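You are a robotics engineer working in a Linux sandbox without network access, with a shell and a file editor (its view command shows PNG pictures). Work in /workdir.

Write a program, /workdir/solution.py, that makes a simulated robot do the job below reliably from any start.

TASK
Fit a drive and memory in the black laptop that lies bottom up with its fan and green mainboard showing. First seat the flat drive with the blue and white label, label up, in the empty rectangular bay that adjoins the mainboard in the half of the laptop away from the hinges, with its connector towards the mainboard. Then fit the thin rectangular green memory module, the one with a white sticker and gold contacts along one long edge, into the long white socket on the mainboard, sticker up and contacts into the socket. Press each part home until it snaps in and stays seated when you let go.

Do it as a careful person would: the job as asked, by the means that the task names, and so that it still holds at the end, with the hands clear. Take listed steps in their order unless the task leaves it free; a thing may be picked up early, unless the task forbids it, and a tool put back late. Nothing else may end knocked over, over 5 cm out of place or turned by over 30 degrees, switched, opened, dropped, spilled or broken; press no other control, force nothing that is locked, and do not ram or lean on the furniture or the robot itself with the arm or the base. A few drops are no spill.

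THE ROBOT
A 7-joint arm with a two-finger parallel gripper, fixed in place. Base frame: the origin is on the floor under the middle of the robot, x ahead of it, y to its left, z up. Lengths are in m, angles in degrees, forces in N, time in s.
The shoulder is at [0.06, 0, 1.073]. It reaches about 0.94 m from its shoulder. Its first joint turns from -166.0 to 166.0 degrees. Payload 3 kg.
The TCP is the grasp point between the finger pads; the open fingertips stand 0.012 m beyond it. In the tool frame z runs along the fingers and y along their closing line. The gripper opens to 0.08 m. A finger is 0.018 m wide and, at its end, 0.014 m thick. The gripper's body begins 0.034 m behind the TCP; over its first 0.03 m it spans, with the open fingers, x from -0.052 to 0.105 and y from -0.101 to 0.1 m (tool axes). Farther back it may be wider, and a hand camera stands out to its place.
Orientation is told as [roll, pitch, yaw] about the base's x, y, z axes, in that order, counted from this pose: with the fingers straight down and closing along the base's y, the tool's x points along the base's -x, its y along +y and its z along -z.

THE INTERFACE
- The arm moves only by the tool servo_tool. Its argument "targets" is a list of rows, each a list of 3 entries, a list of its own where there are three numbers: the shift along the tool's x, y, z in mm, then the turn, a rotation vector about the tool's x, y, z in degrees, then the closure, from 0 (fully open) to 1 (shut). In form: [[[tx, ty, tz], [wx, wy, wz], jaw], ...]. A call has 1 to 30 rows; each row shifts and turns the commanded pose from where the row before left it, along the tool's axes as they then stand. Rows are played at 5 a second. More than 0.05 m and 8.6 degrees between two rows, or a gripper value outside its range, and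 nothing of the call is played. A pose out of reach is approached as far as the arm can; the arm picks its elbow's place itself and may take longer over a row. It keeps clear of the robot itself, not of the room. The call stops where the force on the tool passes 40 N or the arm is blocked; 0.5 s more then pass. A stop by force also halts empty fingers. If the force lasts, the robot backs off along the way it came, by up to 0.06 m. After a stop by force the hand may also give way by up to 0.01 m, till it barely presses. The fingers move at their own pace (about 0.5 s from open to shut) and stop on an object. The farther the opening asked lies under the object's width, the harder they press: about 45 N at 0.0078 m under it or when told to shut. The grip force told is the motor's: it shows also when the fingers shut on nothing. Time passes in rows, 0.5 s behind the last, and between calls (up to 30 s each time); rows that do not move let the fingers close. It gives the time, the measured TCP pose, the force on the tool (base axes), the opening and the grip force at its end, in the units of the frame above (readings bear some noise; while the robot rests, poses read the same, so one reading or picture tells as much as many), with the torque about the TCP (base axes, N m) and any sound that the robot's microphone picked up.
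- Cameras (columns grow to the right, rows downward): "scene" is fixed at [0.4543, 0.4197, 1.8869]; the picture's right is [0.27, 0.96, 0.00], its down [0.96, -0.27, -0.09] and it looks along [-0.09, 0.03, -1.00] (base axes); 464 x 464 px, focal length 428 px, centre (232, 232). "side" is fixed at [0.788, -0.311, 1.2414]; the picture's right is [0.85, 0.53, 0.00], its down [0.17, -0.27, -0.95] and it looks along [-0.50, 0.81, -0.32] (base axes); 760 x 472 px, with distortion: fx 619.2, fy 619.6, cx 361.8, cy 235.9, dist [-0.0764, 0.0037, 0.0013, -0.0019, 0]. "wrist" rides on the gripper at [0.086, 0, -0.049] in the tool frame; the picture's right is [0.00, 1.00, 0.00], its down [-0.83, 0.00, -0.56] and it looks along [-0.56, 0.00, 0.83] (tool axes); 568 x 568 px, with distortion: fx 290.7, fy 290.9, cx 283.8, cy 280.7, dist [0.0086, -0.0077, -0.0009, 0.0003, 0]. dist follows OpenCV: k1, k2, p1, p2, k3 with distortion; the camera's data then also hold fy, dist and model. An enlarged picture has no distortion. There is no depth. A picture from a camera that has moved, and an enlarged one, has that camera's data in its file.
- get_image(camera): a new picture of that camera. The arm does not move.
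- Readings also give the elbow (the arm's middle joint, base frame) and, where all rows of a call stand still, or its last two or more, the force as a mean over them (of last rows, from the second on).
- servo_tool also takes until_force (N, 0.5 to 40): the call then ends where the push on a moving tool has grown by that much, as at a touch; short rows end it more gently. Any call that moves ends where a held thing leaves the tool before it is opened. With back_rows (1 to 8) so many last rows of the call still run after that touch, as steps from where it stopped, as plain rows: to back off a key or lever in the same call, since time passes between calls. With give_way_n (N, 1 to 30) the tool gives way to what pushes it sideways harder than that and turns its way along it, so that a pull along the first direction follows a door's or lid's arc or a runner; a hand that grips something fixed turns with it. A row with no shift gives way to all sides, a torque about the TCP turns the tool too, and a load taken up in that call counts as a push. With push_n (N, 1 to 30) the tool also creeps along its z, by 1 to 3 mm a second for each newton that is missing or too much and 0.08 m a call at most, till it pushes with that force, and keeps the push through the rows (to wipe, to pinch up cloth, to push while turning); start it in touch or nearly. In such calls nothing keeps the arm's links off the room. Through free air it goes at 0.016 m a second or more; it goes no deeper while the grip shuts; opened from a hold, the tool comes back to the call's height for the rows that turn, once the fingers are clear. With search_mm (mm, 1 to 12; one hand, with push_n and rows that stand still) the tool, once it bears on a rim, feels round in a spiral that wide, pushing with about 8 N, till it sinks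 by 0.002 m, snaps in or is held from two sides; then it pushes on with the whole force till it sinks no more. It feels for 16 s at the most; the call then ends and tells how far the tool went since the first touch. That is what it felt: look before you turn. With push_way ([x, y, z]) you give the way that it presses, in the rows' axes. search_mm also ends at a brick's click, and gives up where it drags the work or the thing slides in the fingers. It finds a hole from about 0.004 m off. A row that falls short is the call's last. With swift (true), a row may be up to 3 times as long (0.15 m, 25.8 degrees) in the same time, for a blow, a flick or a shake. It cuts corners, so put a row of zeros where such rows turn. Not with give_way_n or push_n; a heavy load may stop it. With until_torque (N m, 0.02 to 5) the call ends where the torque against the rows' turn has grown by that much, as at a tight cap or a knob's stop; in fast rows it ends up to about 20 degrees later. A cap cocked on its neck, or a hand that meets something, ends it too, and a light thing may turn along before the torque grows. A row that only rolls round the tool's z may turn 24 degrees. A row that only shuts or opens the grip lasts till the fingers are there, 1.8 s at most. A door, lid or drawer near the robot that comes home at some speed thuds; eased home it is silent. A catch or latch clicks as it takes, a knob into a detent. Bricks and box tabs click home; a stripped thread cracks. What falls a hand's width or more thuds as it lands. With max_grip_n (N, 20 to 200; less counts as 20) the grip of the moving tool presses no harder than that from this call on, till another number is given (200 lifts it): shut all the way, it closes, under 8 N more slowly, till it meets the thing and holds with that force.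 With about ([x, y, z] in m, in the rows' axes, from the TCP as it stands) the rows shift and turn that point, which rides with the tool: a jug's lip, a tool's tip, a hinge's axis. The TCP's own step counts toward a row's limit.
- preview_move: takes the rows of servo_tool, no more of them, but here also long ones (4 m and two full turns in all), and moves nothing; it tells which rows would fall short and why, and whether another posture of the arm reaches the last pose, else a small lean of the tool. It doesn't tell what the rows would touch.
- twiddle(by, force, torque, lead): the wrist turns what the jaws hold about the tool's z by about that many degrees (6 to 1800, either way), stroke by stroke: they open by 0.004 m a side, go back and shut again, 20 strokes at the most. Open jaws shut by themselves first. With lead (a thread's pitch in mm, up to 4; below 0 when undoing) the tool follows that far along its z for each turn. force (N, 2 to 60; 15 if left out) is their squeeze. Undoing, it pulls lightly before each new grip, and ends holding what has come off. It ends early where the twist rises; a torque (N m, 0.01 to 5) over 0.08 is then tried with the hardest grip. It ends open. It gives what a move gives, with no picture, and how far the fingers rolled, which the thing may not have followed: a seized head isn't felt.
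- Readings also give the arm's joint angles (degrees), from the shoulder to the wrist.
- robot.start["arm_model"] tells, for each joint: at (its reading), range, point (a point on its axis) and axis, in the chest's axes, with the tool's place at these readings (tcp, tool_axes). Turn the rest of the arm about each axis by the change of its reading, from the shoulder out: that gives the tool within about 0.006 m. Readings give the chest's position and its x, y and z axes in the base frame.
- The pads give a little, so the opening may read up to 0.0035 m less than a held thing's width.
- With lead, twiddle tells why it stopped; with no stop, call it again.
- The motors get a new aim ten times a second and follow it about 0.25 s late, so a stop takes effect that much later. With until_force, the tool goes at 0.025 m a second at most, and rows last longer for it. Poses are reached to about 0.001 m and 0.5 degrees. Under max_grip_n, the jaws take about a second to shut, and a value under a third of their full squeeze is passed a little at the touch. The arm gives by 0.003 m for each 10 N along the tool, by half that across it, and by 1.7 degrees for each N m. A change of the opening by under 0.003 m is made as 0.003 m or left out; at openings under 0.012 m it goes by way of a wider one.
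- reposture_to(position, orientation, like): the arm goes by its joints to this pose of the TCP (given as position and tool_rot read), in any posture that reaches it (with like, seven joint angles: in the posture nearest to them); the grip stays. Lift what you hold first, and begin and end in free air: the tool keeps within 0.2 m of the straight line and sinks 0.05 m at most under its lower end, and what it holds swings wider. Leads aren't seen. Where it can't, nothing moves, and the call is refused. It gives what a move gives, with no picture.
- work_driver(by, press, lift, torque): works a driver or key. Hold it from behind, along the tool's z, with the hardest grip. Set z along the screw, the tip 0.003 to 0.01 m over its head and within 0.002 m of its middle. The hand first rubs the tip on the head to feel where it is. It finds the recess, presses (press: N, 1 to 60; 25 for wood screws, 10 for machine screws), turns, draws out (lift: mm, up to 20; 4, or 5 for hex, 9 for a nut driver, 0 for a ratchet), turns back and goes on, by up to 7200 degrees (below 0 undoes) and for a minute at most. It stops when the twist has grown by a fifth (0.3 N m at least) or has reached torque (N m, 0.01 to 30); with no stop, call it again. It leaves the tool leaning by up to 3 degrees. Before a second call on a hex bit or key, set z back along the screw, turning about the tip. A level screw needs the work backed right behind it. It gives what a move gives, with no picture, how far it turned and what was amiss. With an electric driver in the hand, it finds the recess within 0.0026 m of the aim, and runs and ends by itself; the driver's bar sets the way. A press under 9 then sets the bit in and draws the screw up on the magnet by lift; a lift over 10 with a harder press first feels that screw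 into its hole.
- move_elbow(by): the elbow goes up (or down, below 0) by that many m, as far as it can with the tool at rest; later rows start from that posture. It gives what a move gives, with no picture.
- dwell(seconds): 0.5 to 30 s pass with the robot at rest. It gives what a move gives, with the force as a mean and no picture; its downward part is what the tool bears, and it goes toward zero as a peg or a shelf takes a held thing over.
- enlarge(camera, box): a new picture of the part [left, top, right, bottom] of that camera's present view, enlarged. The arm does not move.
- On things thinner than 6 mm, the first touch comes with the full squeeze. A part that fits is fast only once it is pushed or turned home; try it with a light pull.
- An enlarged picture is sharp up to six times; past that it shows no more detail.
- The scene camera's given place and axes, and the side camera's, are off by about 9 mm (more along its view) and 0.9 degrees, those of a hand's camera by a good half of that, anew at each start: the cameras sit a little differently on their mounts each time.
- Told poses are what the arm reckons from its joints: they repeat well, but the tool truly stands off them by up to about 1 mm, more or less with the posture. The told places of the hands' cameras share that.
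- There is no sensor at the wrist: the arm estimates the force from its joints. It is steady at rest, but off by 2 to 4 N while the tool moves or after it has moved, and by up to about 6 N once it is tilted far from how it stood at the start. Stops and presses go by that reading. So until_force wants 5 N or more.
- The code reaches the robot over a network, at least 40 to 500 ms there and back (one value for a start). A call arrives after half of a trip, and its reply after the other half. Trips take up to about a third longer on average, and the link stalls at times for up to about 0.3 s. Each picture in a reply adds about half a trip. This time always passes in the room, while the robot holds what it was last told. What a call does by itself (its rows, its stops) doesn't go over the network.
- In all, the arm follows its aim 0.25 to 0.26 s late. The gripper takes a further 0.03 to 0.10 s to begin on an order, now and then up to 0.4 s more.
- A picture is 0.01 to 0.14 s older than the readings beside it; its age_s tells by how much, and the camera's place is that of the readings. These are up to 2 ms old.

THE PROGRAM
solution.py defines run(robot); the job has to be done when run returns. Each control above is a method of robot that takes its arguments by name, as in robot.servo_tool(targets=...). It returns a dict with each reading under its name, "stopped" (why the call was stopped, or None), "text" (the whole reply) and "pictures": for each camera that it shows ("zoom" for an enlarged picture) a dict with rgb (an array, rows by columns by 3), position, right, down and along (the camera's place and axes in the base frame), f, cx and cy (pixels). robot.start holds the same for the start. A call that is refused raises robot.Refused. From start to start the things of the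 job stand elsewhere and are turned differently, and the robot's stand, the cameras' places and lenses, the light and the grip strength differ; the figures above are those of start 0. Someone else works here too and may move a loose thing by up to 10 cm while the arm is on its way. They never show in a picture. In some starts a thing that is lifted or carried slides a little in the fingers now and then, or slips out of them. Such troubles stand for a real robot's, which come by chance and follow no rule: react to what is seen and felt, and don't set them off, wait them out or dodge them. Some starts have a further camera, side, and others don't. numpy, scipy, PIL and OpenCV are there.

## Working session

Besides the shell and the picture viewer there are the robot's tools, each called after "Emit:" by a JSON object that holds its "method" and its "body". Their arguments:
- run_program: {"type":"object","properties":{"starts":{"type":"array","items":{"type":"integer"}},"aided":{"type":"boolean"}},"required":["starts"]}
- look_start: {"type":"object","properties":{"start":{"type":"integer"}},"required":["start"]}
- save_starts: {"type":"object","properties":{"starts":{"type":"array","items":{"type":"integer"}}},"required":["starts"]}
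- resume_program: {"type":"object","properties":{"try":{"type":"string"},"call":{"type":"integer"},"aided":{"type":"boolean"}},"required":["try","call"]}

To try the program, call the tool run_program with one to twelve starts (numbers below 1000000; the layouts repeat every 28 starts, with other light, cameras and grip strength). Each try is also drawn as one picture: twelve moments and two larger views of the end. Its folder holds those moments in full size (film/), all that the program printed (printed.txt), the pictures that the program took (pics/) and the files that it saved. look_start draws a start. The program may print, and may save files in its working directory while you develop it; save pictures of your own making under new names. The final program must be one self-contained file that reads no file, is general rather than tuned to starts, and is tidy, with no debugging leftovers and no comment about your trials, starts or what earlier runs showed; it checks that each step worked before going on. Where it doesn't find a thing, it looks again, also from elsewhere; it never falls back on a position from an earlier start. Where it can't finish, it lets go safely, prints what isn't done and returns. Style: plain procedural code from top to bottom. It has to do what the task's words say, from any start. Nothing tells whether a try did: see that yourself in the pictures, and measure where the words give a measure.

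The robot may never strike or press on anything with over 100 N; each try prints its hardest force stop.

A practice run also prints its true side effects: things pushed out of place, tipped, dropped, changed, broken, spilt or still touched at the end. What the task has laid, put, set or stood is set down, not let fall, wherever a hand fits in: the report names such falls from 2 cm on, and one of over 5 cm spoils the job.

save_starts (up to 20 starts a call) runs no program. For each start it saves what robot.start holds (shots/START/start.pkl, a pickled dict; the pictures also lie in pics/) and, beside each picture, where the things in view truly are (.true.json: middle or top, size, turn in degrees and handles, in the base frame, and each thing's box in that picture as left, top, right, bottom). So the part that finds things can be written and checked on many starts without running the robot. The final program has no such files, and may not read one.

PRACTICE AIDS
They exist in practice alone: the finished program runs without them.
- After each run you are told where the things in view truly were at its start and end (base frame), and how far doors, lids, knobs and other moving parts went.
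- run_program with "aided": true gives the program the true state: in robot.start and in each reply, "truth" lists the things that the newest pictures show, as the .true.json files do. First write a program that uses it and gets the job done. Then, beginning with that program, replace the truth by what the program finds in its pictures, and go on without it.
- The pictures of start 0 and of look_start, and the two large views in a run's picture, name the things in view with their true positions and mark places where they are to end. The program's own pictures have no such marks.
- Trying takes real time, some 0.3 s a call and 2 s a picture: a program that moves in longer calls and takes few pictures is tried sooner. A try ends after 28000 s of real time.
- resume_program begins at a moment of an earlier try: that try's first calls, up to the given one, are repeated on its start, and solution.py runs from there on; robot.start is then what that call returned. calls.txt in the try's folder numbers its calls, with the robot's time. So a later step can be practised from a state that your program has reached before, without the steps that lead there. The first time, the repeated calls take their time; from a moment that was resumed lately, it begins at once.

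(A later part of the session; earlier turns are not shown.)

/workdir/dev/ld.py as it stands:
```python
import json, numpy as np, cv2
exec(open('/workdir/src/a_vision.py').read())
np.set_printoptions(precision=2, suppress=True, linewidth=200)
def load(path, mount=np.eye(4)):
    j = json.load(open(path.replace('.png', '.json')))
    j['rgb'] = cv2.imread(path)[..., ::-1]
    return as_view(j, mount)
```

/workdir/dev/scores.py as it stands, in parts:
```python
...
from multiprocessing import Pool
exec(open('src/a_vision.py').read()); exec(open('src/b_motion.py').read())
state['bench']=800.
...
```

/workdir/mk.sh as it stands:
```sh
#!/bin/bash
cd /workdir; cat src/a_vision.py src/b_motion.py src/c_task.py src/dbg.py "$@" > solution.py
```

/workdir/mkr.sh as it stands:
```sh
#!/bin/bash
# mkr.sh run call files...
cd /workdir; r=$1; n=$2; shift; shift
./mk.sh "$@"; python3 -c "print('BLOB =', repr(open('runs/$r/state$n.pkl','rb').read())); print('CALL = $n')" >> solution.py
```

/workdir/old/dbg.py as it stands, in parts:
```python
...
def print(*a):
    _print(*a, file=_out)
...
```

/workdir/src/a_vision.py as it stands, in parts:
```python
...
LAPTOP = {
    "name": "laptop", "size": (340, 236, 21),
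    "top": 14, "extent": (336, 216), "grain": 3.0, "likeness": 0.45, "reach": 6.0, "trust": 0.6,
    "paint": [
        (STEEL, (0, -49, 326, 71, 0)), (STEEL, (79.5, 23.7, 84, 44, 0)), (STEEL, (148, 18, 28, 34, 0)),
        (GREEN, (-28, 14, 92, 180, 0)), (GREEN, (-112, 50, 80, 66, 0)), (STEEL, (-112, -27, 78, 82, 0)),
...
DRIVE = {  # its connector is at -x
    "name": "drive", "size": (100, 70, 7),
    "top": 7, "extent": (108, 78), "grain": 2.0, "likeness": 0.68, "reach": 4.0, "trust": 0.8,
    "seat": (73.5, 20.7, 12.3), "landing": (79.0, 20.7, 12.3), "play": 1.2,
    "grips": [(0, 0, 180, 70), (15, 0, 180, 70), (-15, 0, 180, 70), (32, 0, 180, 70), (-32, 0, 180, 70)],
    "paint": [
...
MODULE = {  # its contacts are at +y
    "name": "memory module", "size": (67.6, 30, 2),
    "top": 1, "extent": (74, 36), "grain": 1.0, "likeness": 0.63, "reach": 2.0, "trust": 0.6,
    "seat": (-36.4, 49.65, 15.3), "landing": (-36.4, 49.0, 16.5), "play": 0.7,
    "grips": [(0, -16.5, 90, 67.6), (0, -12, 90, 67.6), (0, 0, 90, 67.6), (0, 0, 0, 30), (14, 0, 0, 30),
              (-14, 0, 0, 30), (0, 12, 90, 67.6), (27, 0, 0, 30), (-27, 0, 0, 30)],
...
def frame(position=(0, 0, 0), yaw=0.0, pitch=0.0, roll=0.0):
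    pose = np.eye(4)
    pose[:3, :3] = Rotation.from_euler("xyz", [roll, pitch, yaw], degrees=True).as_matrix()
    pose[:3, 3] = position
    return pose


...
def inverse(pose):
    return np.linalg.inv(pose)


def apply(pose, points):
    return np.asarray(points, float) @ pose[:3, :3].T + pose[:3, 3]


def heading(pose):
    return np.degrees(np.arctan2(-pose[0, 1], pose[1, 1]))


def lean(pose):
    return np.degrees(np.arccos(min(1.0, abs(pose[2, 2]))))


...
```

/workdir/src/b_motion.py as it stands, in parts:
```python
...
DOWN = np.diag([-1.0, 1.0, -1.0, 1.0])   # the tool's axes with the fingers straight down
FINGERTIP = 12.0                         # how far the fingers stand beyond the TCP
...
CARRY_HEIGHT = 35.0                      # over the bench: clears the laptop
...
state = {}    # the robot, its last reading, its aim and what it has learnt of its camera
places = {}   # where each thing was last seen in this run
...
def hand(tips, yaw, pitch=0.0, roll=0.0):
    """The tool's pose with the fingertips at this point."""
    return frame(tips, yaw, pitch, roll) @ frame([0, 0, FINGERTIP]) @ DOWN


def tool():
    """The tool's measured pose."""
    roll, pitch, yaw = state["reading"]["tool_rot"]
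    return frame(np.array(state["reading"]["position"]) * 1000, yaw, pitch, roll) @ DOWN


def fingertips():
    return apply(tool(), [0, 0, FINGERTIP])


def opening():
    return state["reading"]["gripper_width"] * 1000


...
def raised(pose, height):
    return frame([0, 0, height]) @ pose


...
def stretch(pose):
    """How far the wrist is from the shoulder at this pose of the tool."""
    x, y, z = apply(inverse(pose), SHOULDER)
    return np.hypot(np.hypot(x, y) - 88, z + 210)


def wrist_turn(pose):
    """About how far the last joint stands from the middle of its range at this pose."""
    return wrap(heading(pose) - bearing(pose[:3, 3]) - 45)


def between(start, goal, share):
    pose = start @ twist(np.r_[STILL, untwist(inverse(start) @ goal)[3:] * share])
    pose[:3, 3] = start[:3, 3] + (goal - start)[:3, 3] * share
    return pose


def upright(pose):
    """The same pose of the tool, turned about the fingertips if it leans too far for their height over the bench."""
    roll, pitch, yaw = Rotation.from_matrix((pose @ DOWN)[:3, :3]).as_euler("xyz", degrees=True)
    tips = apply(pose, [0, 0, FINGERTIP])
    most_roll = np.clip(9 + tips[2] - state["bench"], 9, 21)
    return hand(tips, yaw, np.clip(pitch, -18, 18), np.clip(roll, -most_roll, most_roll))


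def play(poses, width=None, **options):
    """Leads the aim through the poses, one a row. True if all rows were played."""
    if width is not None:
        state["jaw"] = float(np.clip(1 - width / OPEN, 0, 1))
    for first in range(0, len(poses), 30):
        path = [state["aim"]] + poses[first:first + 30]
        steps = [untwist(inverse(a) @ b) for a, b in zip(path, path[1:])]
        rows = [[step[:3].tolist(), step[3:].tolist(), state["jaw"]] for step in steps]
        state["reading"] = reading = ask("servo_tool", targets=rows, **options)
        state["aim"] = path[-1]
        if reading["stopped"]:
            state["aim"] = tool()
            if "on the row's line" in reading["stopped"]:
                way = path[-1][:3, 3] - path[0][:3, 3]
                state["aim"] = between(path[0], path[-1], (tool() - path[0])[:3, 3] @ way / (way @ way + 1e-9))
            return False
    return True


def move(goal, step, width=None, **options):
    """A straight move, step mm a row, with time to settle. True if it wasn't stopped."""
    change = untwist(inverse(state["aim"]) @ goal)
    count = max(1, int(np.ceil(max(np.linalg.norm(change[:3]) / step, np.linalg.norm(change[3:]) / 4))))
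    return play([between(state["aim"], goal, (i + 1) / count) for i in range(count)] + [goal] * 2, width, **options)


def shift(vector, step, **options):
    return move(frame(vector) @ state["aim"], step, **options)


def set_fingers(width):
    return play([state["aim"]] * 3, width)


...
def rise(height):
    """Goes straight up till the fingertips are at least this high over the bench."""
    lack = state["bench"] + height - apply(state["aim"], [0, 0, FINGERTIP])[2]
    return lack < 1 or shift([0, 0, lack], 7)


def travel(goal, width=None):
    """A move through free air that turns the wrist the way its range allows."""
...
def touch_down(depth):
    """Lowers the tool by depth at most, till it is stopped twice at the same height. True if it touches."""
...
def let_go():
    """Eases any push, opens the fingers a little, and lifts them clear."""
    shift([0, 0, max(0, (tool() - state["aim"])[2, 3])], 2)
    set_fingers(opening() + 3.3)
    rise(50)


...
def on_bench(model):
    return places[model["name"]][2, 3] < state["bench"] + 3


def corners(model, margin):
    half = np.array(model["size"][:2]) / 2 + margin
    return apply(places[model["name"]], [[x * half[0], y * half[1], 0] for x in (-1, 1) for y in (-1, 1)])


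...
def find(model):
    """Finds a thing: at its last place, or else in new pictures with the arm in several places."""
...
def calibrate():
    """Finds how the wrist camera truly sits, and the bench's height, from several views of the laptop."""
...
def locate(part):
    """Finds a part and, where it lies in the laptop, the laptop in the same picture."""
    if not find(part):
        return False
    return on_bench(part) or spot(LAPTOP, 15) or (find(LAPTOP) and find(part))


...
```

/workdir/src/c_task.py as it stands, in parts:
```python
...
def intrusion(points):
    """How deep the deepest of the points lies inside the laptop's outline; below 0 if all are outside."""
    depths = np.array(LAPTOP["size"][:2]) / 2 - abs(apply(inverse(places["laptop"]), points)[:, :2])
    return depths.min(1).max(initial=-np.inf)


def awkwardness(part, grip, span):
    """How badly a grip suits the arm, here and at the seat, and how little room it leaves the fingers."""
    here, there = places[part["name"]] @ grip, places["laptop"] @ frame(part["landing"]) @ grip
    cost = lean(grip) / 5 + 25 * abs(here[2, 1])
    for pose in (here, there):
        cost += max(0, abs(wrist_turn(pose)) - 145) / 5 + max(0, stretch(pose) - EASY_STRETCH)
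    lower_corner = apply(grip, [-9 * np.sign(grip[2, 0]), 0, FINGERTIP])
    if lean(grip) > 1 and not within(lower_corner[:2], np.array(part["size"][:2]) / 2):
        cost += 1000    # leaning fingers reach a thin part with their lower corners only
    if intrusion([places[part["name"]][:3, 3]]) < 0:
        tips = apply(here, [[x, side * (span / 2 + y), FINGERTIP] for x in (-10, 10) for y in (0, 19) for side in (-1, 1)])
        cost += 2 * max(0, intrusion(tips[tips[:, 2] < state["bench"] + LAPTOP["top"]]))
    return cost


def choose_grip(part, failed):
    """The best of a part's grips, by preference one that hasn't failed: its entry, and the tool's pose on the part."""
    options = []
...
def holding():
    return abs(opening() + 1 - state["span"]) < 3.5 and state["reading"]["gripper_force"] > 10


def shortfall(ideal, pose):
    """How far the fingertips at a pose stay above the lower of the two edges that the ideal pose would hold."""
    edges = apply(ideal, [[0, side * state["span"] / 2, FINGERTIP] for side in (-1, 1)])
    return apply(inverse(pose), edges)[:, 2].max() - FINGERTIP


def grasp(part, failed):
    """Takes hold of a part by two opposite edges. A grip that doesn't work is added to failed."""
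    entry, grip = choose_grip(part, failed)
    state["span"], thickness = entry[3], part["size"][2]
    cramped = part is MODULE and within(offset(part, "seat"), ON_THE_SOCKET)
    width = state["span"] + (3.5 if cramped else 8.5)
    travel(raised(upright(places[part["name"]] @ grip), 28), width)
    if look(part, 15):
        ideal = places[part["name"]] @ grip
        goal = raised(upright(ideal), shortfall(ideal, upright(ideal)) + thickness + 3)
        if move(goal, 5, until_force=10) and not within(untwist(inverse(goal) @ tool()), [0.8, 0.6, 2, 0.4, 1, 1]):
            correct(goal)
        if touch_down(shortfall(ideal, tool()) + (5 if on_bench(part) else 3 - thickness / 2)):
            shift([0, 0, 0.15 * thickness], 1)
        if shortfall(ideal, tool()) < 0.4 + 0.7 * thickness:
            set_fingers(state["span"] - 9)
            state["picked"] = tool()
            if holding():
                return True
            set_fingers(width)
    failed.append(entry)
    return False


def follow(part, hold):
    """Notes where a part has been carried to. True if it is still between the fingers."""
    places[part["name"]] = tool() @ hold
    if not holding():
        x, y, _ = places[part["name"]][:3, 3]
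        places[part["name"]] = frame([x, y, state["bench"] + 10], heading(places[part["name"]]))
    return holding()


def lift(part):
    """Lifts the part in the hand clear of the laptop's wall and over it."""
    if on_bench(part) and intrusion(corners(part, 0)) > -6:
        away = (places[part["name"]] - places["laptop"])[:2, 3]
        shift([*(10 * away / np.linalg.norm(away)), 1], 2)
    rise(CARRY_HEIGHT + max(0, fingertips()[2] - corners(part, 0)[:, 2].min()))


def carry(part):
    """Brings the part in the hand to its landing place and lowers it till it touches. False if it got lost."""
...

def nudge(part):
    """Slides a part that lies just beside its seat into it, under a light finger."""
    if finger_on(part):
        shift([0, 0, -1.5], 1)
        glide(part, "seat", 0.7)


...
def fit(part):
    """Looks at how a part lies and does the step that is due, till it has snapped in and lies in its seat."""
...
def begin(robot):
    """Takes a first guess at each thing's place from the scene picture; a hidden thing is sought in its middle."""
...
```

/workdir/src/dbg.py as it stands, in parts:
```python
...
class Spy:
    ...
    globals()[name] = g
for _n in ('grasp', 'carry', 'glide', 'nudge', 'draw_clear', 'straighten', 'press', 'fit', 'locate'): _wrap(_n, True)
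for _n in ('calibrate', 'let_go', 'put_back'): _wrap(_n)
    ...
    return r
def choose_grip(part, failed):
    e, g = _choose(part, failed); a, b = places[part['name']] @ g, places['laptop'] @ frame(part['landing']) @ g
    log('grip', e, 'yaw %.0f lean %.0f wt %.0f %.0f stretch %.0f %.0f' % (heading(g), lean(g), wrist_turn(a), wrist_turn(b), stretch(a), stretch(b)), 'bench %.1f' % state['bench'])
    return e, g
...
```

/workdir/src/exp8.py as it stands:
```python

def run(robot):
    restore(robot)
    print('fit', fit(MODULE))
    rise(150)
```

```bash
cd /workdir && cp old/v027/c_task.py src/c_task.py && sed -i "s/'draw_clear', //" src/dbg.py && python3 - <<'E'
s=open('src/c_task.py').read()
old=s[s.index("    if intrusion([places[part[\"name\"]][:3, 3]]) < 0:"):s.index("def choose_grip")]
new='''    if intrusion([places[part["name"]][:3, 3]]) < 0:
        tips = apply(here, [[x, side * (span / 2 + y), FINGERTIP] for x in (-10, 10) for y in (0, 19) for side in (-1, 1)])
        heights = tips[:, 2] - state["bench"]
        cost += 2 * max(0, intrusion(tips[heights < LAPTOP["top"]])) + 4 * max(0, -2 - heights.min())
    return cost


'''
s=s.replace(old,new)
s=s.replace('''        if shortfall(ideal, tool()) < 0.4 + 0.7 * thickness:
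''','''        allowed = 0.4 + 0.7 * thickness
        if lean(places[part["name"]]) > 12:    # a leaning part that is barely caught may flick over
            allowed -= max(0, 1.5 - 0.2 * len(failed))
        if shortfall(ideal, tool()) < allowed:
''')
open('src/c_task.py','w').write(s)
E
cat > src/exp9.py <<'E'

def run(robot):
    robot = Spy(robot); begin(robot)
    find(LAPTOP); calibrate()
    rng = np.random.default_rng(int(abs(places['laptop'][0, 3]) * 10))
    for part, n in zip((DRIVE, MODULE), (3, 8)):
        locate(part); home = places[part['name']].copy()
        for k in range(n + 1):
            failed, line = [], ''
            for a in range(16):
                if not locate(part):
                    print(part['name'][:3], k, line, 'NOT FOUND @%d' % robot.n); rise(150); return
                if a == 0: line = '@%d %s' % (robot.n, np.r_[apply(inverse(places['laptop']), places[part['name']][:3, 3]), lean(places[part['name']])].round().astype(int))
                if grasp(part, failed):
                    hold = inverse(tool()) @ places[part['name']]
                    lift(part)
                    if follow(part, hold): break
                    line += ' lost'; let_go()
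                else: line += ' miss'
            else:
                print(part['name'][:3], k, line, 'STUCK @%d' % robot.n); rise(150); return
            if k: print(part['name'][:3], line, end='; ')
            if k == n: break
            goal = places['laptop'] @ frame(part['landing'])
            while True:
                p = frame([*rng.normal(0, 12, 2), 0]) @ between(home, goal, rng.uniform(0, 1)) @ frame(yaw=rng.normal(0, 20)); p[2, 3] = state['bench'] + CARRY_HEIGHT
                d = intrusion(p[None, :3, 3]); g = upright(p @ inverse(hold))
                if -part['size'][0] * .45 < d < 5 and stretch(g) < 700 and abs(wrist_turn(g)) < 160: break
            travel(g); set_fingers(opening() + 8); places[part['name']] = frame([*p[:2, 3], state['bench'] + 10], heading(p)); rise(50)
        if carry(part): pass
        let_go()
        print('\nfit', fit(part))
    rise(150)
E
./mk.sh src/exp9.py
```

```text
(no output)
```

Emit:
{"method": "run_program", "body": {"starts": [3,4,14,16,18,27], "aided": true}}

```text
start 3: the program ran to its end; ended at 344 s after 187 calls; force stops 0; side effects: none; picture: runs/030_start3/film.png
truly, at the start (base frame, m): opened laptop middle [0.512, 0.477, 0.814], turned 148.0 degrees; 8 GB memory module middle [0.354, 0.354, 0.801], turned -45.0 degrees; laptop lid middle [0.507, 0.469, 0.803], turned to -0.0 degrees (shut 0.0, open 135.0); grey aerial lead middle [0.423, 0.526, 0.811]; black aerial lead middle [0.428, 0.53, 0.811]; clock battery lead middle [0.593, 0.35, 0.818]; clock battery middle [0.623, 0.345, 0.819], turned 148.0 degrees; cooling fan middle [0.624, 0.445, 0.814], turned to -0.0 degrees (shut 0.0, open 360.0); wireless card middle [0.679, 0.328, 0.801], turned -33.0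 degrees; 480 GB drive middle [0.184, 0.566, 0.803], turned -45.0 degrees; usb board middle [0.373, 0.692, 0.803], turned 174.0 degrees
truly, at the end (base frame, m): opened laptop middle [0.511, 0.477, 0.814], turned 148.0 degrees; 480 GB drive middle [0.3, 0.533, 0.803], turned -125.0 degrees; grey aerial lead middle [0.423, 0.526, 0.811]; black aerial lead middle [0.428, 0.53, 0.811]; 8 GB memory module middle [0.354, 0.354, 0.801], turned -45.0 degrees; usb board middle [0.373, 0.692, 0.803], turned 174.0 degrees; laptop lid middle [0.507, 0.47, 0.803], turned to -0.0 degrees (shut 0.0, open 135.0); small screw middle [0.429, 0.735, 0.802], turned 85.0 degrees; small screw middle [0.363, 0.806, 0.802], turned 15.0 degrees; small screw middle [0.331, 0.83, 0.802], turned 65.0 degrees; power jack board middle [0.509, 0.774, 0.803], turned -113.0 degrees; cooling fan middle [0.623, 0.445, 0.814], turned to -0.0 degrees (shut 0.0, open 360.0); clock battery middle [0.622, 0.345, 0.819], turned 148.0 degrees
truly, parts that move: laptop lid turns from 0 (shut) to 135 (open) degrees: -0 at the start, -0 to -0 on the way, -0 at the end; cooling fan turns from 0 (shut) to 360 (open) degrees: -0 at the start, -0 to -0 on the way, -0 at the end
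dri @27 [189  67  11  16] miss; dri @48 [201  50  11  11]; dri 3 @60 [209  66   1   0] miss miss miss miss miss miss miss miss miss miss miss miss miss miss miss miss STUCK @186

start 4: the program ran to its end; ended at 682 s after 330 calls; force stops 0; side effects: none; picture: runs/030_start4/film.png
truly, at the start (base frame, m): opened laptop middle [0.506, 0.565, 0.814], turned 139.0 degrees; 8 GB memory module middle [0.354, 0.424, 0.801], turned -45.0 degrees; 480 GB drive middle [0.184, 0.636, 0.803], turned -45.0 degrees
truly, at the end (base frame, m): opened laptop middle [0.506, 0.564, 0.814], turned 139.0 degrees; 8 GB memory module middle [0.501, 0.504, 0.816], turned 139.0 degrees; laptop lid middle [0.501, 0.558, 0.803], turned to -0.0 degrees (shut 0.0, open 135.0); cooling fan middle [0.612, 0.515, 0.814], turned to 0.0 degrees (shut 0.0, open 360.0); clock battery plug middle [0.549, 0.425, 0.816], turned 139.0 degrees; clock battery lead middle [0.566, 0.426, 0.818]; 480 GB drive middle [0.437, 0.598, 0.815], turned 139.0 degrees; clock battery middle [0.595, 0.417, 0.819], turned 139.0 degrees; black aerial lead middle [0.432, 0.63, 0.811]; grey aerial lead middle [0.426, 0.627, 0.811]; wireless card middle [0.679, 0.399, 0.801], turned -33.0 degrees; usb board middle [0.373, 0.763, 0.803], turned 174.0 degrees; small screw middle [0.429, 0.806, 0.802], turned 85.0 degrees; power jack board middle [0.509, 0.845, 0.803], turned -113.0 degrees; red tester screwdriver middle [0.84, 0.433, 0.811], turned -78.0 degrees; middle top drawer middle [0.467, 0.729, 0.623], slid to 0.0 (shut 0.0, open 0.34)
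truly, parts that move: laptop lid turns from 0 (shut) to 135 (open) degrees: -0 at the start, -0 to -0 on the way, -0 at the end; cooling fan turns from 0 (shut) to 360 (open) degrees: -0 at the start, -0 to -0 on the way, 0 at the end; middle top drawer slides from 0 (shut) to 340 (open) mm: 0 at the start, 0 to 0 on the way, 0 at the end; middle second drawer slides from 0 (shut) to 340 (open) mm: 0 at the start, 0 to 0 on the way, 0 at the end; right top drawer slides from 0 (shut) to 340 (open) mm: 0 at the start, 0 to 0 on the way, 0 at the end
dri @53 [208 110   0   0]; dri @66 [185  93  12  17]; dri @78 [189  78  12  15]; 
fit True
mem @160 [ 12 144  10  17]; mem @171 [-16 113  17   5] miss miss; mem @200 [-24 155   1   0]; mem @214 [ -1 135  12  18]; mem @226 [-36 116  18   7] miss miss; mem @256 [ -3 143   0   0]; mem @271 [  2 142   0   0]; mem @285 [ 10 136  11  19]; 
fit True

start 14: the program ran to its end; ended at 467 s after 264 calls; force stops 0; side effects: none; picture: runs/030_start14/film.png
truly, at the start (base frame, m): opened laptop middle [0.563, 0.464, 0.814], turned -149.0 degrees; 480 GB drive middle [0.219, 0.53, 0.803], turned -45.0 degrees; 8 GB memory module middle [0.389, 0.318, 0.801], turned -45.0 degrees; black aerial lead middle [0.478, 0.414, 0.811]; grey aerial lead middle [0.478, 0.408, 0.811]; usb board middle [0.408, 0.657, 0.803], turned 174.0 degrees; laptop lid middle [0.567, 0.457, 0.803], turned to -0.0 degrees (shut 0.0, open 135.0)
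truly, at the end (base frame, m): opened laptop middle [0.563, 0.464, 0.814], turned -149.0 degrees; 480 GB drive middle [0.338, 0.487, 0.814], turned -85.0 degrees; black aerial lead middle [0.478, 0.414, 0.811]; grey aerial lead middle [0.478, 0.408, 0.811]; 8 GB memory module middle [0.389, 0.318, 0.801], turned -45.0 degrees; usb board middle [0.408, 0.657, 0.803], turned 174.0 degrees; black aerial plug middle [0.527, 0.434, 0.811], turned -125.0 degrees; grey aerial plug middle [0.528, 0.425, 0.811], turned -118.0 degrees; laptop lid middle [0.567, 0.457, 0.803], turned to -0.0 degrees (shut 0.0, open 135.0); cooling fan middle [0.642, 0.55, 0.814], turned to 0.0 degrees (shut 0.0, open 360.0); small screw middle [0.366, 0.794, 0.802], turned 65.0 degrees; power jack board middle [0.544, 0.739, 0.803], turned -113.0 degrees; clock battery middle [0.73, 0.503, 0.819], turned -149.0 degrees
truly, parts that move: laptop lid turns from 0 (shut) to 135 (open) degrees: -0 at the start, -0 to -0 on the way, -0 at the end; cooling fan turns from 0 (shut) to 360 (open) degrees: -0 at the start, -0 to -0 on the way, 0 at the end; middle top drawer slides from 0 (shut) to 340 (open) mm: 0 at the start, 0 to 0 on the way, 0 at the end
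dri @28 [ 198 -140    0    0]; dri 2 @46 [ 181 -133   11   19] miss miss miss miss miss miss miss miss miss miss miss miss miss miss miss miss STUCK @263

start 16: the program ran to its end; ended at 604 s after 291 calls; force stops 0; side effects: none; picture: runs/030_start16/film.png
truly, at the start (base frame, m): opened laptop middle [0.593, 0.46, 0.814], turned 143.0 degrees; 8 GB memory module middle [0.424, 0.354, 0.801], turned -45.0 degrees; grey aerial lead middle [0.508, 0.516, 0.811]; black aerial lead middle [0.513, 0.519, 0.811]; laptop lid middle [0.587, 0.453, 0.803], turned to -0.0 degrees (shut 0.0, open 135.0); clock battery lead middle [0.663, 0.327, 0.818]; clock battery middle [0.693, 0.32, 0.819], turned 143.0 degrees; 480 GB drive middle [0.255, 0.566, 0.803], turned -45.0 degrees; cooling fan middle [0.702, 0.419, 0.814], turned to -0.0 degrees (shut 0.0, open 360.0); wireless card middle [0.75, 0.328, 0.801], turned -33.0 degrees
truly, at the end (base frame, m): opened laptop middle [0.592, 0.46, 0.814], turned 143.0 degrees; 8 GB memory module middle [0.592, 0.399, 0.816], turned 143.0 degrees; laptop lid middle [0.587, 0.453, 0.803], turned to -0.0 degrees (shut 0.0, open 135.0); cooling fan middle [0.702, 0.419, 0.814], turned to -0.0 degrees (shut 0.0, open 360.0); clock battery plug middle [0.646, 0.325, 0.816], turned 143.0 degrees; clock battery lead middle [0.663, 0.327, 0.818]; 480 GB drive middle [0.521, 0.488, 0.815], turned 143.0 degrees; clock battery middle [0.693, 0.32, 0.819], turned 143.0 degrees; black aerial lead middle [0.513, 0.519, 0.811]; grey aerial lead middle [0.508, 0.516, 0.811]; wireless card middle [0.75, 0.328, 0.801], turned -33.0 degrees; red tester screwdriver middle [0.911, 0.363, 0.811], turned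 -78.0 degrees; usb board middle [0.444, 0.692, 0.803], turned 174.0 degrees; power jack board middle [0.58, 0.774, 0.803], turned -113.0 degrees; wide mainboard plug middle [0.886, 0.682, 0.801], turned -29.0 degrees; grey precision screwdriver middle [0.988, 0.366, 0.809], turned 60.0 degrees
truly, parts that move: laptop lid turns from 0 (shut) to 135 (open) degrees: -0 at the start, -0 to -0 on the way, -0 at the end; cooling fan turns from 0 (shut) to 360 (open) degrees: -0 at the start, -0 to -0 on the way, -0 at the end; middle top drawer slides from 0 (shut) to 340 (open) mm: 0 at the start, 0 to 0 on the way, 0 at the end; right top drawer slides from 0 (shut) to 340 (open) mm: 0 at the start, 0 to 0 on the way, 0 at the end
dri @27 [181  62  14  13]; dri @38 [182  65  15   9]; dri @49 [187  63  13  13]; 
fit True
mem @121 [ -1 118  18   1] miss miss miss miss; mem @181 [  3 130  13  21]; mem @193 [ 33 146   0   0]; mem @206 [ 23 138  11  18]; mem @218 [ 38 147  10  15]; mem @231 [ 22 106  17   2]; mem @244 [ 32 137  11  18]; mem @256 [ 20 117  17   2]; 
fit True

start 18: the program ran to its end; ended at 540 s after 260 calls; force stops 0; side effects: none; picture: runs/030_start18/film.png
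truly, at the start (base frame, m): opened laptop middle [0.475, 0.477, 0.814], turned 30.0 degrees; 480 GB drive middle [0.113, 0.566, 0.803], turned -45.0 degrees; clock battery middle [0.307, 0.44, 0.819], turned 30.0 degrees; 8 GB memory module middle [0.283, 0.354, 0.801], turned -45.0 degrees
truly, at the end (base frame, m): opened laptop middle [0.475, 0.477, 0.814], turned 30.0 degrees; 8 GB memory module middle [0.42, 0.501, 0.816], turned 30.0 degrees; laptop lid middle [0.471, 0.484, 0.803], turned to -0.0 degrees (shut 0.0, open 135.0); 480 GB drive middle [0.53, 0.531, 0.815], turned 30.0 degrees; clock battery plug middle [0.33, 0.481, 0.816], turned 30.0 degrees; clock battery lead middle [0.325, 0.465, 0.818]; grey aerial lead middle [0.56, 0.532, 0.811]; black aerial lead middle [0.561, 0.526, 0.811]; cooling fan middle [0.395, 0.393, 0.814], turned to 0.0 degrees (shut 0.0, open 360.0); clock battery middle [0.307, 0.44, 0.819], turned 30.0 degrees; usb board middle [0.303, 0.692, 0.803], turned 174.0 degrees; small screw middle [0.359, 0.735, 0.802], turned 85.0 degrees; power jack board middle [0.439, 0.774, 0.803], turned -113.0 degrees; wireless card middle [0.608, 0.328, 0.801], turned -33.0 degrees; small mainboard plug middle [0.717, 0.69, 0.801], turned -13.0 degrees; middle top drawer middle [0.397, 0.658, 0.623], slid to 0.0 (shut 0.0, open 0.34)
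truly, parts that move: laptop lid turns from 0 (shut) to 135 (open) degrees: -0 at the start, -0 to -0 on the way, -0 at the end; cooling fan turns from 0 (shut) to 360 (open) degrees: -0 at the start, -0 to -0 on the way, 0 at the end; middle top drawer slides from 0 (shut) to 340 (open) mm: 0 at the start, 0 to 0 on the way, 0 at the end; middle second drawer slides from 0 (shut) to 340 (open) mm: 0 at the start, 0 to 0 on the way, 0 at the end
dri @27 [-74 120  17  16]; dri @38 [-56 145  12  12]; dri @49 [-26 134  13  17]; 
fit True
mem @119 [-192    9    0    0]; mem @134 [-189    4    0    0]; mem @149 [-192   12   11   18]; mem @161 [-195   19    1    0]; mem @175 [-193    9    0    0]; mem @190 [-192   -2    0    0]; mem @205 [-185    2    0    0]; mem @220 [-191   28    0    0]; 
fit True

start 27: the program ran to its end; ended at 475 s after 216 calls; force stops 0; side effects: memory module tipped; picture: runs/030_start27/film.png
truly, at the start (base frame, m): opened laptop middle [0.604, 0.422, 0.814], turned 36.0 degrees; 480 GB drive middle [0.219, 0.53, 0.803], turned -45.0 degrees; 8 GB memory module middle [0.389, 0.318, 0.801], turned -45.0 degrees; clock battery middle [0.441, 0.366, 0.819], turned 36.0 degrees; clock battery lead middle [0.456, 0.393, 0.818]; cooling fan middle [0.534, 0.329, 0.814], turned to -0.0 degrees (shut 0.0, open 360.0); usb board middle [0.408, 0.657, 0.803], turned 174.0 degrees
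truly, at the end (base frame, m): opened laptop middle [0.604, 0.422, 0.814], turned 36.0 degrees; clock battery middle [0.441, 0.366, 0.819], turned 36.0 degrees; 8 GB memory module middle [0.406, 0.346, 0.801], turned -40.0 degrees; clock battery lead middle [0.456, 0.393, 0.818]; clock battery plug middle [0.459, 0.409, 0.816], turned 36.0 degrees; cooling fan middle [0.534, 0.329, 0.814], turned to -0.0 degrees (shut 0.0, open 360.0); laptop lid middle [0.599, 0.429, 0.803], turned to -0.0 degrees (shut 0.0, open 135.0); 480 GB drive middle [0.652, 0.482, 0.815], turned 36.0 degrees; wireless card middle [0.714, 0.293, 0.801], turned -33.0 degrees; black aerial lead middle [0.683, 0.48, 0.811]; grey aerial lead middle [0.682, 0.486, 0.811]
truly, parts that move: cooling fan turns from 0 (shut) to 360 (open) degrees: -0 at the start, -0 to -0 on the way, -0 at the end; laptop lid turns from 0 (shut) to 135 (open) degrees: -0 at the start, -0 to -0 on the way, -0 at the end
dri @27 [-17 123  16  17]; dri @38 [-46 131  14  14]; dri @49 [-18 141  11  16] miss miss miss miss miss miss; 
fit True
mem @176 [-195   50    0    0]; mem @190 [-209   79    0    0]; mem 3  NOT FOUND @216
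```

```bash
cd /workdir && awk '/@60$/,/@85/' runs/030_start3/log.txt | cut -c1-200 | head -32; echo; python3 dev/grasps.py 030_start14 40 270; echo; python3 dev/grasps.py 030_start27 45 120;  python3 dev/grasps.py 030_start27 185 220
```

```text
> grasp drive @60
grip (15, 0, 180, 70) yaw 180 lean 0 wt -56 -132 stretch 485 537 bench 800.6
 #61 t135 [210.   79.8  41.3] [0.6, -0.2, 54.6] F [-0.5 -0.4  0.5] w77.2 g0 q4 123 q7 14  
see drive #62 q0.97 n1 [135.1   45.36 -11.78   0.01  -0.22  87.02] z 800.7 moved 0.2
 #63 t138 [209.9  79.5  30. ] [0.4, -0.2, 54.6] F [-0.8  1.2  1.9] w77.2 g0 q4 123 q7 14 touch 
 #64 t140 [209.8  79.5  29.7] [0.1, -0.2, 54.5] F [-1.1  0.7  1.4] w77.2 g0 q4 123 q7 15 touch 
 #65 t141 [209.9  79.5  30.6] [0.1, -0.3, 54.5] F [-1.   0.8  0.7] w77.2 g0 q4 123 q7 15  
< grasp FALSE
> locate drive @65
 #66 t144 [210.4  79.7  62.3] [0.1, -0.3, 54.5] F [-1.  -0.1 -0.9] w77.2 g0 q4 123 q7 14  
 #67 t146 [207.5  39.6 100.8] [0.1, -0.3, 54.0] F [-0.2 -0.  -0.4] w77.2 g0 q4 114 q7 14  
see drive #68 q0.97 n1 [135.37  45.44 -11.67  -0.12  -0.41  87.01] z 800.8 moved 0.3
> grasp drive @68
grip (32, 0, 180, 70) yaw 180 lean 0 wt -57 -134 stretch 468 537 bench 800.6
 #69 t148 [211.5  96.4  40.8] [0.1, -0.2, 54.4] F [-0.4 -0.4  0.4] w77.2 g0 q4 126 q7 16  
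see drive #70 q0.97 n1 [134.97  45.38 -11.89   0.04  -0.16  87.02] z 800.6 moved 0.5
 #71 t151 [211.1  96.2  29.3] [-0.3, -0.1, 54.2] F [-1.5 -0.4  2. ] w77.5 g0 q4 126 q7 17 touch 
 #72 t153 [211.1  96.2  29.3] [-0.3, -0.1, 54.3] F [-1.1 -0.6  0.7] w77.2 g0 q4 126 q7 16 touch 
 #73 t154 [211.1  96.5  30.5] [-0.2, -0.2, 54.3] F [-1.2 -0.3 -0.5] w77.2 g0 q4 126 q7 16  
< grasp FALSE
> locate drive @73
 #74 t157 [210.9  96.5  62. ] [-0.2, -0.2, 54.3] F [-0.6 -0.2 -1.5] w77.2 g0 q4 126 q7 16  
 #75 t159 [208.4  40.  101.1] [-0.3, -0.2, 53.5] F [ 0.6 -0.7 -0.2] w77.2 g0 q4 114 q7 15  
see drive #76 q0.97 n1 [135.24  45.47 -11.55  -0.12  -0.48  87.02] z 800.9 moved 0.4
> grasp drive @76
grip (0, 0, 180, 70) yaw 180 lean 0 wt -56 -131 stretch 499 538 bench 800.6
 #77 t162 [209.6  64.9  40.7] [-0.3, -0.1, 54.0] F [-1.   0.4  0.2] w77.2 g0 q4 120 q7 16  
see drive #78 q0.97 n1 [135.21  45.19 -11.78   0.06  -0.2   87.  ] z 800.7 moved 0.4
 #79 t164 [209.8  64.3  29.4] [-0.4, -0.1, 53.9] F [0.7 0.4 0.9] w77.2 g0 q4 119 q7 17 touch 
 #80 t166 [209.8  64.3  29.3] [-0.6, -0.1, 53.9] F [0.3 0.6 0.5] w77.2 g0 q4 119 q7 17 touch 
 #81 t167 [209.5  64.6  30.2] [-0.5, -0.2, 53.9] F [ 0.3  0.7 -0.3] w77.2 g0 q4 119 q7 17  
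< grasp FALSE

46 (0,0,180,70) yaw 180 lean 0 part [ 180. -133.   12.] yaw 64 tilt [19.  0.] tips [0.5 2.  5.6] w 77.0 - MISS
59 (15,0,180,70) yaw 180 lean 0 part [ 181. -133.   12.] yaw 64 tilt [19.  0.] tips [15.   1.6  6.4] w 77.0 - MISS
73 (-15,0,180,70) yaw 180 lean 0 part [ 180. -134.   12.] yaw 64 tilt [19.  0.] tips [-14.8   1.9   5.9] w 77.0 - MISS
87 (32,0,180,70) yaw 180 lean 0 part [ 181. -133.   12.] yaw 64 tilt [19.  0.] tips [32.4  1.8  5.8] w 77.0 - MISS
101 (-32,0,180,70) yaw 180 lean 0 part [ 181. -133.   12.] yaw 64 tilt [19.  0.] tips [-31.5   2.3   5.8] w 77.0 - MISS
115 (0,0,180,70) yaw 180 lean 0 part [ 181. -133.   12.] yaw 64 tilt [19.  0.] tips [-0.2  1.7  6.2] w 77.0 - MISS
129 (15,0,180,70) yaw 180 lean 0 part [ 181. -133.   12.] yaw 64 tilt [19.  0.] tips [14.3  1.9  6.2] w 77.0 - MISS
143 (-15,0,180,70) yaw 180 lean 0 part [ 181. -133.   12.] yaw 64 tilt [19.  0.] tips [-14.7   1.3   6.2] w 77.0 - MISS
158 (32,0,180,70) yaw 180 lean 0 part [ 180. -133.   12.] yaw 64 tilt [19.  0.] tips [32.1  2.5  5.8] w 77.0 - MISS
172 (-32,0,180,70) yaw 180 lean 0 part [ 181. -133.   12.] yaw 64 tilt [19.  0.] tips [-32.    1.4   5.8] w 77.0 - MISS
186 (0,0,180,70) yaw 180 lean 0 part [ 181. -133.   12.] yaw 64 tilt [19.  0.] tips [-0.1  2.   6.4] w 77.0 - MISS
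200 (15,0,180,70) yaw 180 lean 0 part [ 181. -133.   12.] yaw 64 tilt [19.  0.] tips [15.1  1.8  6.1] w 77.0 - MISS
214 (-15,0,180,70) yaw 180 lean 0 part [ 180. -133.   11.] yaw 64 tilt [19.  0.] tips [-14.7   1.5   6.4] w 77.0 - MISS
228 (32,0,180,70) yaw 180 lean 0 part [ 181. -133.   12.] yaw 64 tilt [19.  0.] tips [32.6  2.3  6.1] w 77.0 - MISS
242 (-32,0,180,70) yaw 180 lean 0 part [ 181. -133.   11.] yaw 64 tilt [19.  0.] tips [-31.    2.1   5.4] w 77.0 - MISS
256 (0,0,180,70) yaw 180 lean 0 part [ 180. -133.   12.] yaw 64 tilt [19.  0.] tips [  0.1  45.  130.8] w 77.0 - MISS

49 (0,0,180,70) yaw 180 lean 0 part [-19. 140.  11.] yaw -2 tilt [-16.  -1.] tips [-0.  -0.7  3.7] w 77.2 - MISS
58 (15,0,180,70) yaw 180 lean 0 part [-19. 140.  11.] yaw -2 tilt [-16.  -1.] tips [15.5 -1.2  5. ] w 77.2 - MISS
67 (-15,0,180,70) yaw 180 lean 0 part [-19. 140.  11.] yaw -2 tilt [-16.  -1.] tips [-13.8  -0.    5.5] w 77.2 - MISS
76 (-32,0,180,70) yaw 180 lean 0 part [-19. 140.  11.] yaw -2 tilt [-16.  -1.] tips [-32.1  -0.6   5.2] w 77.2 - MISS
86 (32,0,180,70) yaw 180 lean 7 part [-18. 140.  11.] yaw -2 tilt [-16.  -1.] tips [32.2 -1.1  5.6] w 77.2 - MISS
96 (0,0,180,70) yaw 180 lean 0 part [-19. 140.  11.] yaw -2 tilt [-16.  -1.] tips [ 0.9 -0.3  5. ] w 77.2 - MISS
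106 (15,0,180,70) yaw 180 lean 0 part [-18. 140.  11.] yaw -2 tilt [-16.  -1.] tips [15.4 -0.3  4.2] w 77.2 68.8 ok
190 (0,0,0,30) yaw -0 lean 0 part [-208.   80.    0.] yaw -18 tilt [-0.  0.] tips [0.2 0.8 0.5] w 38.4 28.8 ok
```

```bash
cd /workdir && cp old/v027/c_task.py src/c_task.py && sed -i "s/'nudge', /'nudge', 'shove', /" src/dbg.py && python3 - <<'E'
s=open('src/b_motion.py').read()
old=s[s.index('def upright(pose):'):s.index('def play(')]
new='''def upright(pose):
    """The same pose of the tool, turned about the fingertips if it leans too far for the span of its grip."""
    roll, pitch, yaw = Rotation.from_matrix((pose @ DOWN)[:3, :3]).as_euler("xyz", degrees=True)
    most_roll = np.degrees(11 / state["span"])
    return hand(apply(pose, [0, 0, FINGERTIP]), yaw, np.clip(pitch, -18, 18), np.clip(roll, -most_roll, most_roll))


'''
open('src/b_motion.py','w').write(s.replace(old,new))
s=open('src/c_task.py').read()
s=s.replace('''def awkwardness(''','''def crowded(part):
    """True if a part rests on the bench, leaning on the laptop or too near it for a finger to pass."""
    outline = corners(part, 0)
    return outline[:, 2].min() < state["bench"] + 4 and intrusion(outline) > -20


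def awkwardness(''')
s=s.replace('''        if shortfall(ideal, tool()) < 0.4 + 0.7 * thickness:
''','''        propped = crowded(part) and not on_bench(part)    # it would flick over if barely caught
        if shortfall(ideal, tool()) < 0.7 * thickness + (-0.7 if propped else 0.4):
''')
s=s.replace('''            if holding():
                return True
            set_fingers(width)''','''            if holding():
                failed.clear()
                return True
            set_fingers(width)''')
s=s.replace('''def follow(part, hold):''','''def shove(part):
    """Pushes a part that the laptop crowds aslant away from its wall, with the shut fingers."""
    outline = corners(part, 0)
    x, y, _ = np.mean([corner for corner in outline if intrusion([corner]) < 0] or outline, axis=0)
    options = []
    for yaw in range(0, 360, 4):
        way = frame([x, y, state["bench"]], yaw)
        back = apply(inverse(way), outline)[:, 0].min() - 14
        start, end = apply(way, [[back, 0, 0], [back + 65, 0, 0]])
        pushed = outline + 55 * way[:3, 0]
        cost = (10 * max(-17, intrusion([start, end])) + max(-25, intrusion(pushed))
                + 0.1 * np.linalg.norm(pushed.mean(0) - state["middle"]))
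        options.append((cost, yaw, start, end))
    _, yaw, start, end = min(options, key=lambda option: option[0])
    pose = min(hand(start, yaw), hand(start, yaw + 180), key=lambda pose: abs(wrist_turn(pose)))
    travel(raised(pose, CARRY_HEIGHT), width=0)
    move(raised(pose, 6), 3, until_force=10)
    if touch_down(12) and fingertips()[2] < state["bench"] + 3:
        shift([0, 0, 0.3 * part["size"][2]], 1)
        shift(end - start, 2.5, until_force=12)


def follow(part, hold):''')
s=s.replace('''            nudge(part)
        else:''','''            nudge(part)
        elif len(failed) >= 2 and crowded(part):
            shove(part)
            failed.clear()
        else:''')
open('src/c_task.py','w').write(s)
s=open('src/exp9.py').read()
s=s.replace("                if grasp(part, failed):","""                if len(failed) >= 2 and crowded(part): shove(part); failed.clear(); line += ' SHOVE'
                elif grasp(part, failed):""")
open('src/exp9.py','w').write(s)
E
sed 's/MODULE/DRIVE/' src/exp8.py > src/exp8d.py; ./mkr.sh 030_start3 60 src/exp8d.py
```

```text
(no output)
```

Emit:
{"method": "resume_program", "body": {"try": "030_start3", "call": 60, "aided": true}}

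```text
start 3: the program ran to its end; ended at 321 s after 94 calls; force stops 0; side effects: none; picture: runs/031_start3/film.png
truly, at the start (base frame, m): opened laptop middle [0.512, 0.477, 0.814], turned 148.0 degrees; 8 GB memory module middle [0.354, 0.354, 0.801], turned -45.0 degrees; laptop lid middle [0.507, 0.469, 0.803], turned to -0.0 degrees (shut 0.0, open 135.0); grey aerial lead middle [0.423, 0.526, 0.811]; black aerial lead middle [0.428, 0.53, 0.811]; clock battery lead middle [0.593, 0.35, 0.818]; clock battery middle [0.623, 0.345, 0.819], turned 148.0 degrees; cooling fan middle [0.624, 0.445, 0.814], turned to -0.0 degrees (shut 0.0, open 360.0); wireless card middle [0.679, 0.328, 0.801], turned -33.0 degrees; 480 GB drive middle [0.184, 0.566, 0.803], turned -45.0 degrees; usb board middle [0.373, 0.692, 0.803], turned 174.0 degrees
truly, at the end (base frame, m): opened laptop middle [0.512, 0.477, 0.814], turned 148.0 degrees; 480 GB drive middle [0.439, 0.499, 0.815], turned 148.0 degrees; black aerial lead middle [0.428, 0.53, 0.811]; grey aerial lead middle [0.423, 0.526, 0.811]; laptop lid middle [0.507, 0.469, 0.803], turned to -0.0 degrees (shut 0.0, open 135.0); cooling fan middle [0.624, 0.445, 0.814], turned to -0.0 degrees (shut 0.0, open 360.0); 8 GB memory module middle [0.354, 0.354, 0.801], turned -45.0 degrees; usb board middle [0.373, 0.692, 0.803], turned 174.0 degrees; small screw middle [0.429, 0.735, 0.802], turned 85.0 degrees; clock battery middle [0.623, 0.345, 0.819], turned 148.0 degrees; power jack board middle [0.509, 0.774, 0.803], turned -113.0 degrees; small screw middle [0.409, 0.792, 0.802], turned 155.0 degrees; wireless card middle [0.679, 0.328, 0.801], turned -33.0 degrees; small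 screw middle [0.408, 0.818, 0.802], turned 125.0 degrees; small screw middle [0.364, 0.824, 0.802], turned 95.0 degrees; small screw middle [0.36, 0.849, 0.802], turned 115.0 degrees
truly, parts that move: laptop lid turns from 0 (shut) to 135 (open) degrees: -0 at the start, -0 to -0 on the way, -0 at the end; cooling fan turns from 0 (shut) to 360 (open) degrees: -0 at the start, -0 to -0 on the way, -0 at the end
fit True
```

```bash
cd /workdir && awk '/> shove/,/> carry/' runs/031_start3/log.txt | cut -c1-170 | head -30; ./mkr.sh 026_start12 179 src/exp8.py
```

```text
> shove drive @78
 #79 t164 [187.8  -4.   47.6] [-0.1, -0.2, 39.6] F [1.  0.1 0.3] w0.0 g24 q4 104 q7 26  
 #80 t167 [187.5  -4.1  18.8] [-0.1, -0.2, 39.6] F [ 1.4 -0.4  0.2] w0.0 g24 q4 104 q7 26  
 #81 t171 [187.5  -4.1  12.6] [-0.1, -0.2, 39.6] F [0.8 0.1 1.3] w0.0 g24 q4 103 q7 26 touch 
 #82 t173 [187.4  -4.   12.6] [-0.1, -0.2, 39.6] F [0.9 0.1 1.7] w0.0 g24 q4 103 q7 26 touch 
 #83 t175 [187.6  -4.   14.8] [-0.1, -0.2, 39.6] F [0.6 0.2 0.8] w0.0 g24 q4 103 q7 26  
 #84 t181 [207.8  57.8  14.8] [-0.1, -0.2, 39.6] F [ 0.2  0.2 -0.5] w0.0 g24 q4 118 q7 29  
> locate drive @84
 #85 t184 [207.8  58.   62.1] [-0.1, -0.2, 39.6] F [-0.8  0.2 -0.9] w0.0 g25 q4 118 q7 29  
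 #86 t186 [202.2  39.9 100.4] [-0.1, -0.2, 39.6] F [-1.   1.6 -1.1] w0.0 g25 q4 114 q7 28  
see drive #87 q0.40 n93 NONE [ 300.26  533.49  800.86   -0.     -0.   -125.42]
 #88 t193 [214.4  78.7 200.3] [0.0, -0.3, 40.1] F [0.4 1.  0.2] w0.0 g24 q4 119 q7 28  
see drive #89 q0.97 n2 [155.53  92.83 -11.16  -0.58  -0.67  74.2 ] z 801.1 moved 51.7
 #90 t196 [223.5  87.8 100.6] [-0.1, -0.1, 41.6] F [-0.5 -0.5  0.5] w0.0 g24 q4 124 q7 29  
see drive #91 q0.97 n1 [155.32  92.78 -11.36  -0.16  -0.41  74.16] z 800.9 moved 0.3
  offset seat [155.32  92.78 -11.36   0.17  -0.17  74.16]
  offset landing [149.82  92.78 -11.36   0.17  -0.17  74.16]
> grasp drive @91
grip (0, 0, 180, 70) yaw 180 lean 0 wt -72 -131 stretch 456 538 bench 800.6
 #92 t199 [229.7 111.5  40.6] [-0.1, -0.1, 41.5] F [-0.2 -0.5 -0.8] w78.1 g0 q4 129 q7 31  
see drive #93 q0.97 n1 [155.39  92.7  -11.43   0.03  -0.19  74.16] z 800.8 moved 0.1
 #94 t202 [229.3 111.5  22.1] [0.0, 0.0, 41.1] F [ 0.2 -0.1 -0.2] w78.1 g0 q4 128 q7 31  
 #95 t203 [229.2 112.5  22.1] [0.0, -0.1, 41.6] F [ 0.5 -0.2 -0.5] w78.1 g0 q4 128 q7 31  
 #96 t208 [229.4 112.3  12.6] [0.0, 0.0, 41.6] F [-0.7  0.3  1.8] w78.1 g0 q4 128 q7 31 touch 
 #97 t210 [229.7 112.   12.6] [0.0, 0.0, 41.6] F [-0.3  0.1  1.1] w78.1 g0 q4 128 q7 31 touch 
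 #98 t212 [229.8 112.3  13.6] [0.0, -0.1, 41.6] F [0.  0.5 0.5] w78.1 g0 q4 128 q7 31  
 #99 t214 [229.8 112.3  13.3] [0.0, -0.1, 41.6] F [-0.1  0.3  0.7] w68.8 g34 q4 128 q7 31  
> carry drive @99
```

Emit:
{"method": "resume_program", "body": {"try": "026_start12", "call": 179, "aided": true}}

```text
start 12: the program ran to its end; ended at 449 s after 62 calls; force stops 0; side effects: none; picture: runs/032_start12/film.png
truly, at the start (base frame, m): opened laptop middle [0.5, 0.492, 0.814], turned 28.0 degrees; 8 GB memory module middle [0.318, 0.318, 0.801], turned -45.0 degrees; wireless card middle [0.643, 0.293, 0.801], turned -33.0 degrees; cooling fan middle [0.416, 0.411, 0.814], turned to -0.0 degrees (shut 0.0, open 360.0); clock battery middle [0.33, 0.461, 0.819], turned 28.0 degrees; clock battery lead middle [0.349, 0.485, 0.818]; laptop lid middle [0.496, 0.499, 0.803], turned to -0.0 degrees (shut 0.0, open 135.0); red tester screwdriver middle [0.805, 0.327, 0.811], turned -78.0 degrees
truly, at the end (base frame, m): opened laptop middle [0.5, 0.492, 0.814], turned 28.0 degrees; 8 GB memory module middle [0.445, 0.518, 0.816], turned 28.0 degrees; laptop lid middle [0.496, 0.499, 0.803], turned to -0.0 degrees (shut 0.0, open 135.0); 480 GB drive middle [0.556, 0.544, 0.815], turned 28.0 degrees; clock battery plug middle [0.355, 0.501, 0.816], turned 28.0 degrees; clock battery lead middle [0.349, 0.485, 0.818]; grey aerial lead middle [0.587, 0.544, 0.811]; black aerial lead middle [0.587, 0.538, 0.811]; cooling fan middle [0.416, 0.411, 0.814], turned to -0.0 degrees (shut 0.0, open 360.0); clock battery middle [0.33, 0.462, 0.819], turned 28.0 degrees; small screw middle [0.394, 0.7, 0.802], turned 85.0 degrees; usb board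 middle [0.338, 0.657, 0.803], turned 174.0 degrees; power jack board middle [0.474, 0.739, 0.803], turned -113.0 degrees; small screw middle [0.373, 0.757, 0.802], turned 155.0 degrees; small screw middle [0.373, 0.783, 0.802], turned 125.0 degrees; small screw middle [0.327, 0.77, 0.802], turned 15.0 degrees
truly, parts that move: cooling fan turns from 0 (shut) to 360 (open) degrees: -0 at the start, -0 to -0 on the way, -0 at the end; laptop lid turns from 0 (shut) to 135 (open) degrees: -0 at the start, -0 to -0 on the way, -0 at the end
fit True
```

```bash
cd /workdir && python3 dev/grasps.py 032_start12; awk '/> shove/,/> grasp/' runs/032_start12/log.txt | cut -c1-170 | head -30; ./mkr.sh 030_start14 46 src/exp8d.py
```

```text
181 (0,-16.5,90,67.6) yaw 90 lean 0 part [-180.  -44.   13.] yaw -39 tilt [ 14. -17.] tips [ -0.1 -16.3   1.8] w 74.3 - MISS
190 (0,-12,90,67.6) yaw 90 lean 0 part [-180.  -44.   13.] yaw -39 tilt [ 14. -17.] tips [ -0.3 -11.7   0.4] w 77.3 - MISS
208 (0,0,0,30) yaw -0 lean 0 part [-190.  -76.   11.] yaw 15 tilt [ -3. -18.] tips [-0.5  0.2 -1.1] w 37.9 28.8 ok
> shove memory module @199
 #200 t376 [-187.7    2.5   46.5] [0.1, -0.2, 84.0] F [ 1.8 -0.2  0.9] w0.0 g19 q4 139 q7 -17  
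 #201 t379 [-187.6    2.3   17.8] [0.1, -0.2, 84.0] F [ 2.6 -1.3  1. ] w0.0 g19 q4 138 q7 -14  
 #202 t382 [-187.8    2.2   12.3] [0.1, -0.2, 84.0] F [ 2.2 -2.   1.2] w0.0 g18 q4 138 q7 -13 touch 
 #203 t384 [-188.     2.2   12.4] [0.1, -0.1, 84.0] F [ 2.2 -1.5  1. ] w0.0 g19 q4 138 q7 -13 touch 
 #204 t385 [-187.9    2.3   12.3] [0.1, -0.2, 84.0] F [ 2.2 -1.7  0.9] w0.0 g19 q4 138 q7 -13  
 #205 t391 [-224.   -51.9   12.8] [0.1, -0.2, 84.0] F [ 2.1  0.  -1.1] w0.0 g19 q4 149 q7 -18  
> locate memory module @205
 #206 t393 [-223.8  -52.1   61.6] [0.1, -0.2, 84.0] F [ 0.9  0.7 -0.3] w0.0 g19 q4 150 q7 -28  
 #207 t395 [-165.5  -23.8  113.9] [0.1, -0.2, 82.7] F [ 1.6 -0.8  0. ] w0.0 g18 q4 138 q7 -26  
see memory #208 q0.96 n2 [-153.83 -125.19   -3.76   -1.19  -18.4    15.12] z 811.0 moved 33.1
see laptop #208 q0.95 n1 [ 0.03  0.02 -0.01  0.07 -0.06  0.02]
  offset seat [-153.88 -125.13   -3.47   -1.25  -18.33   15.11]
> grasp memory module @208
```

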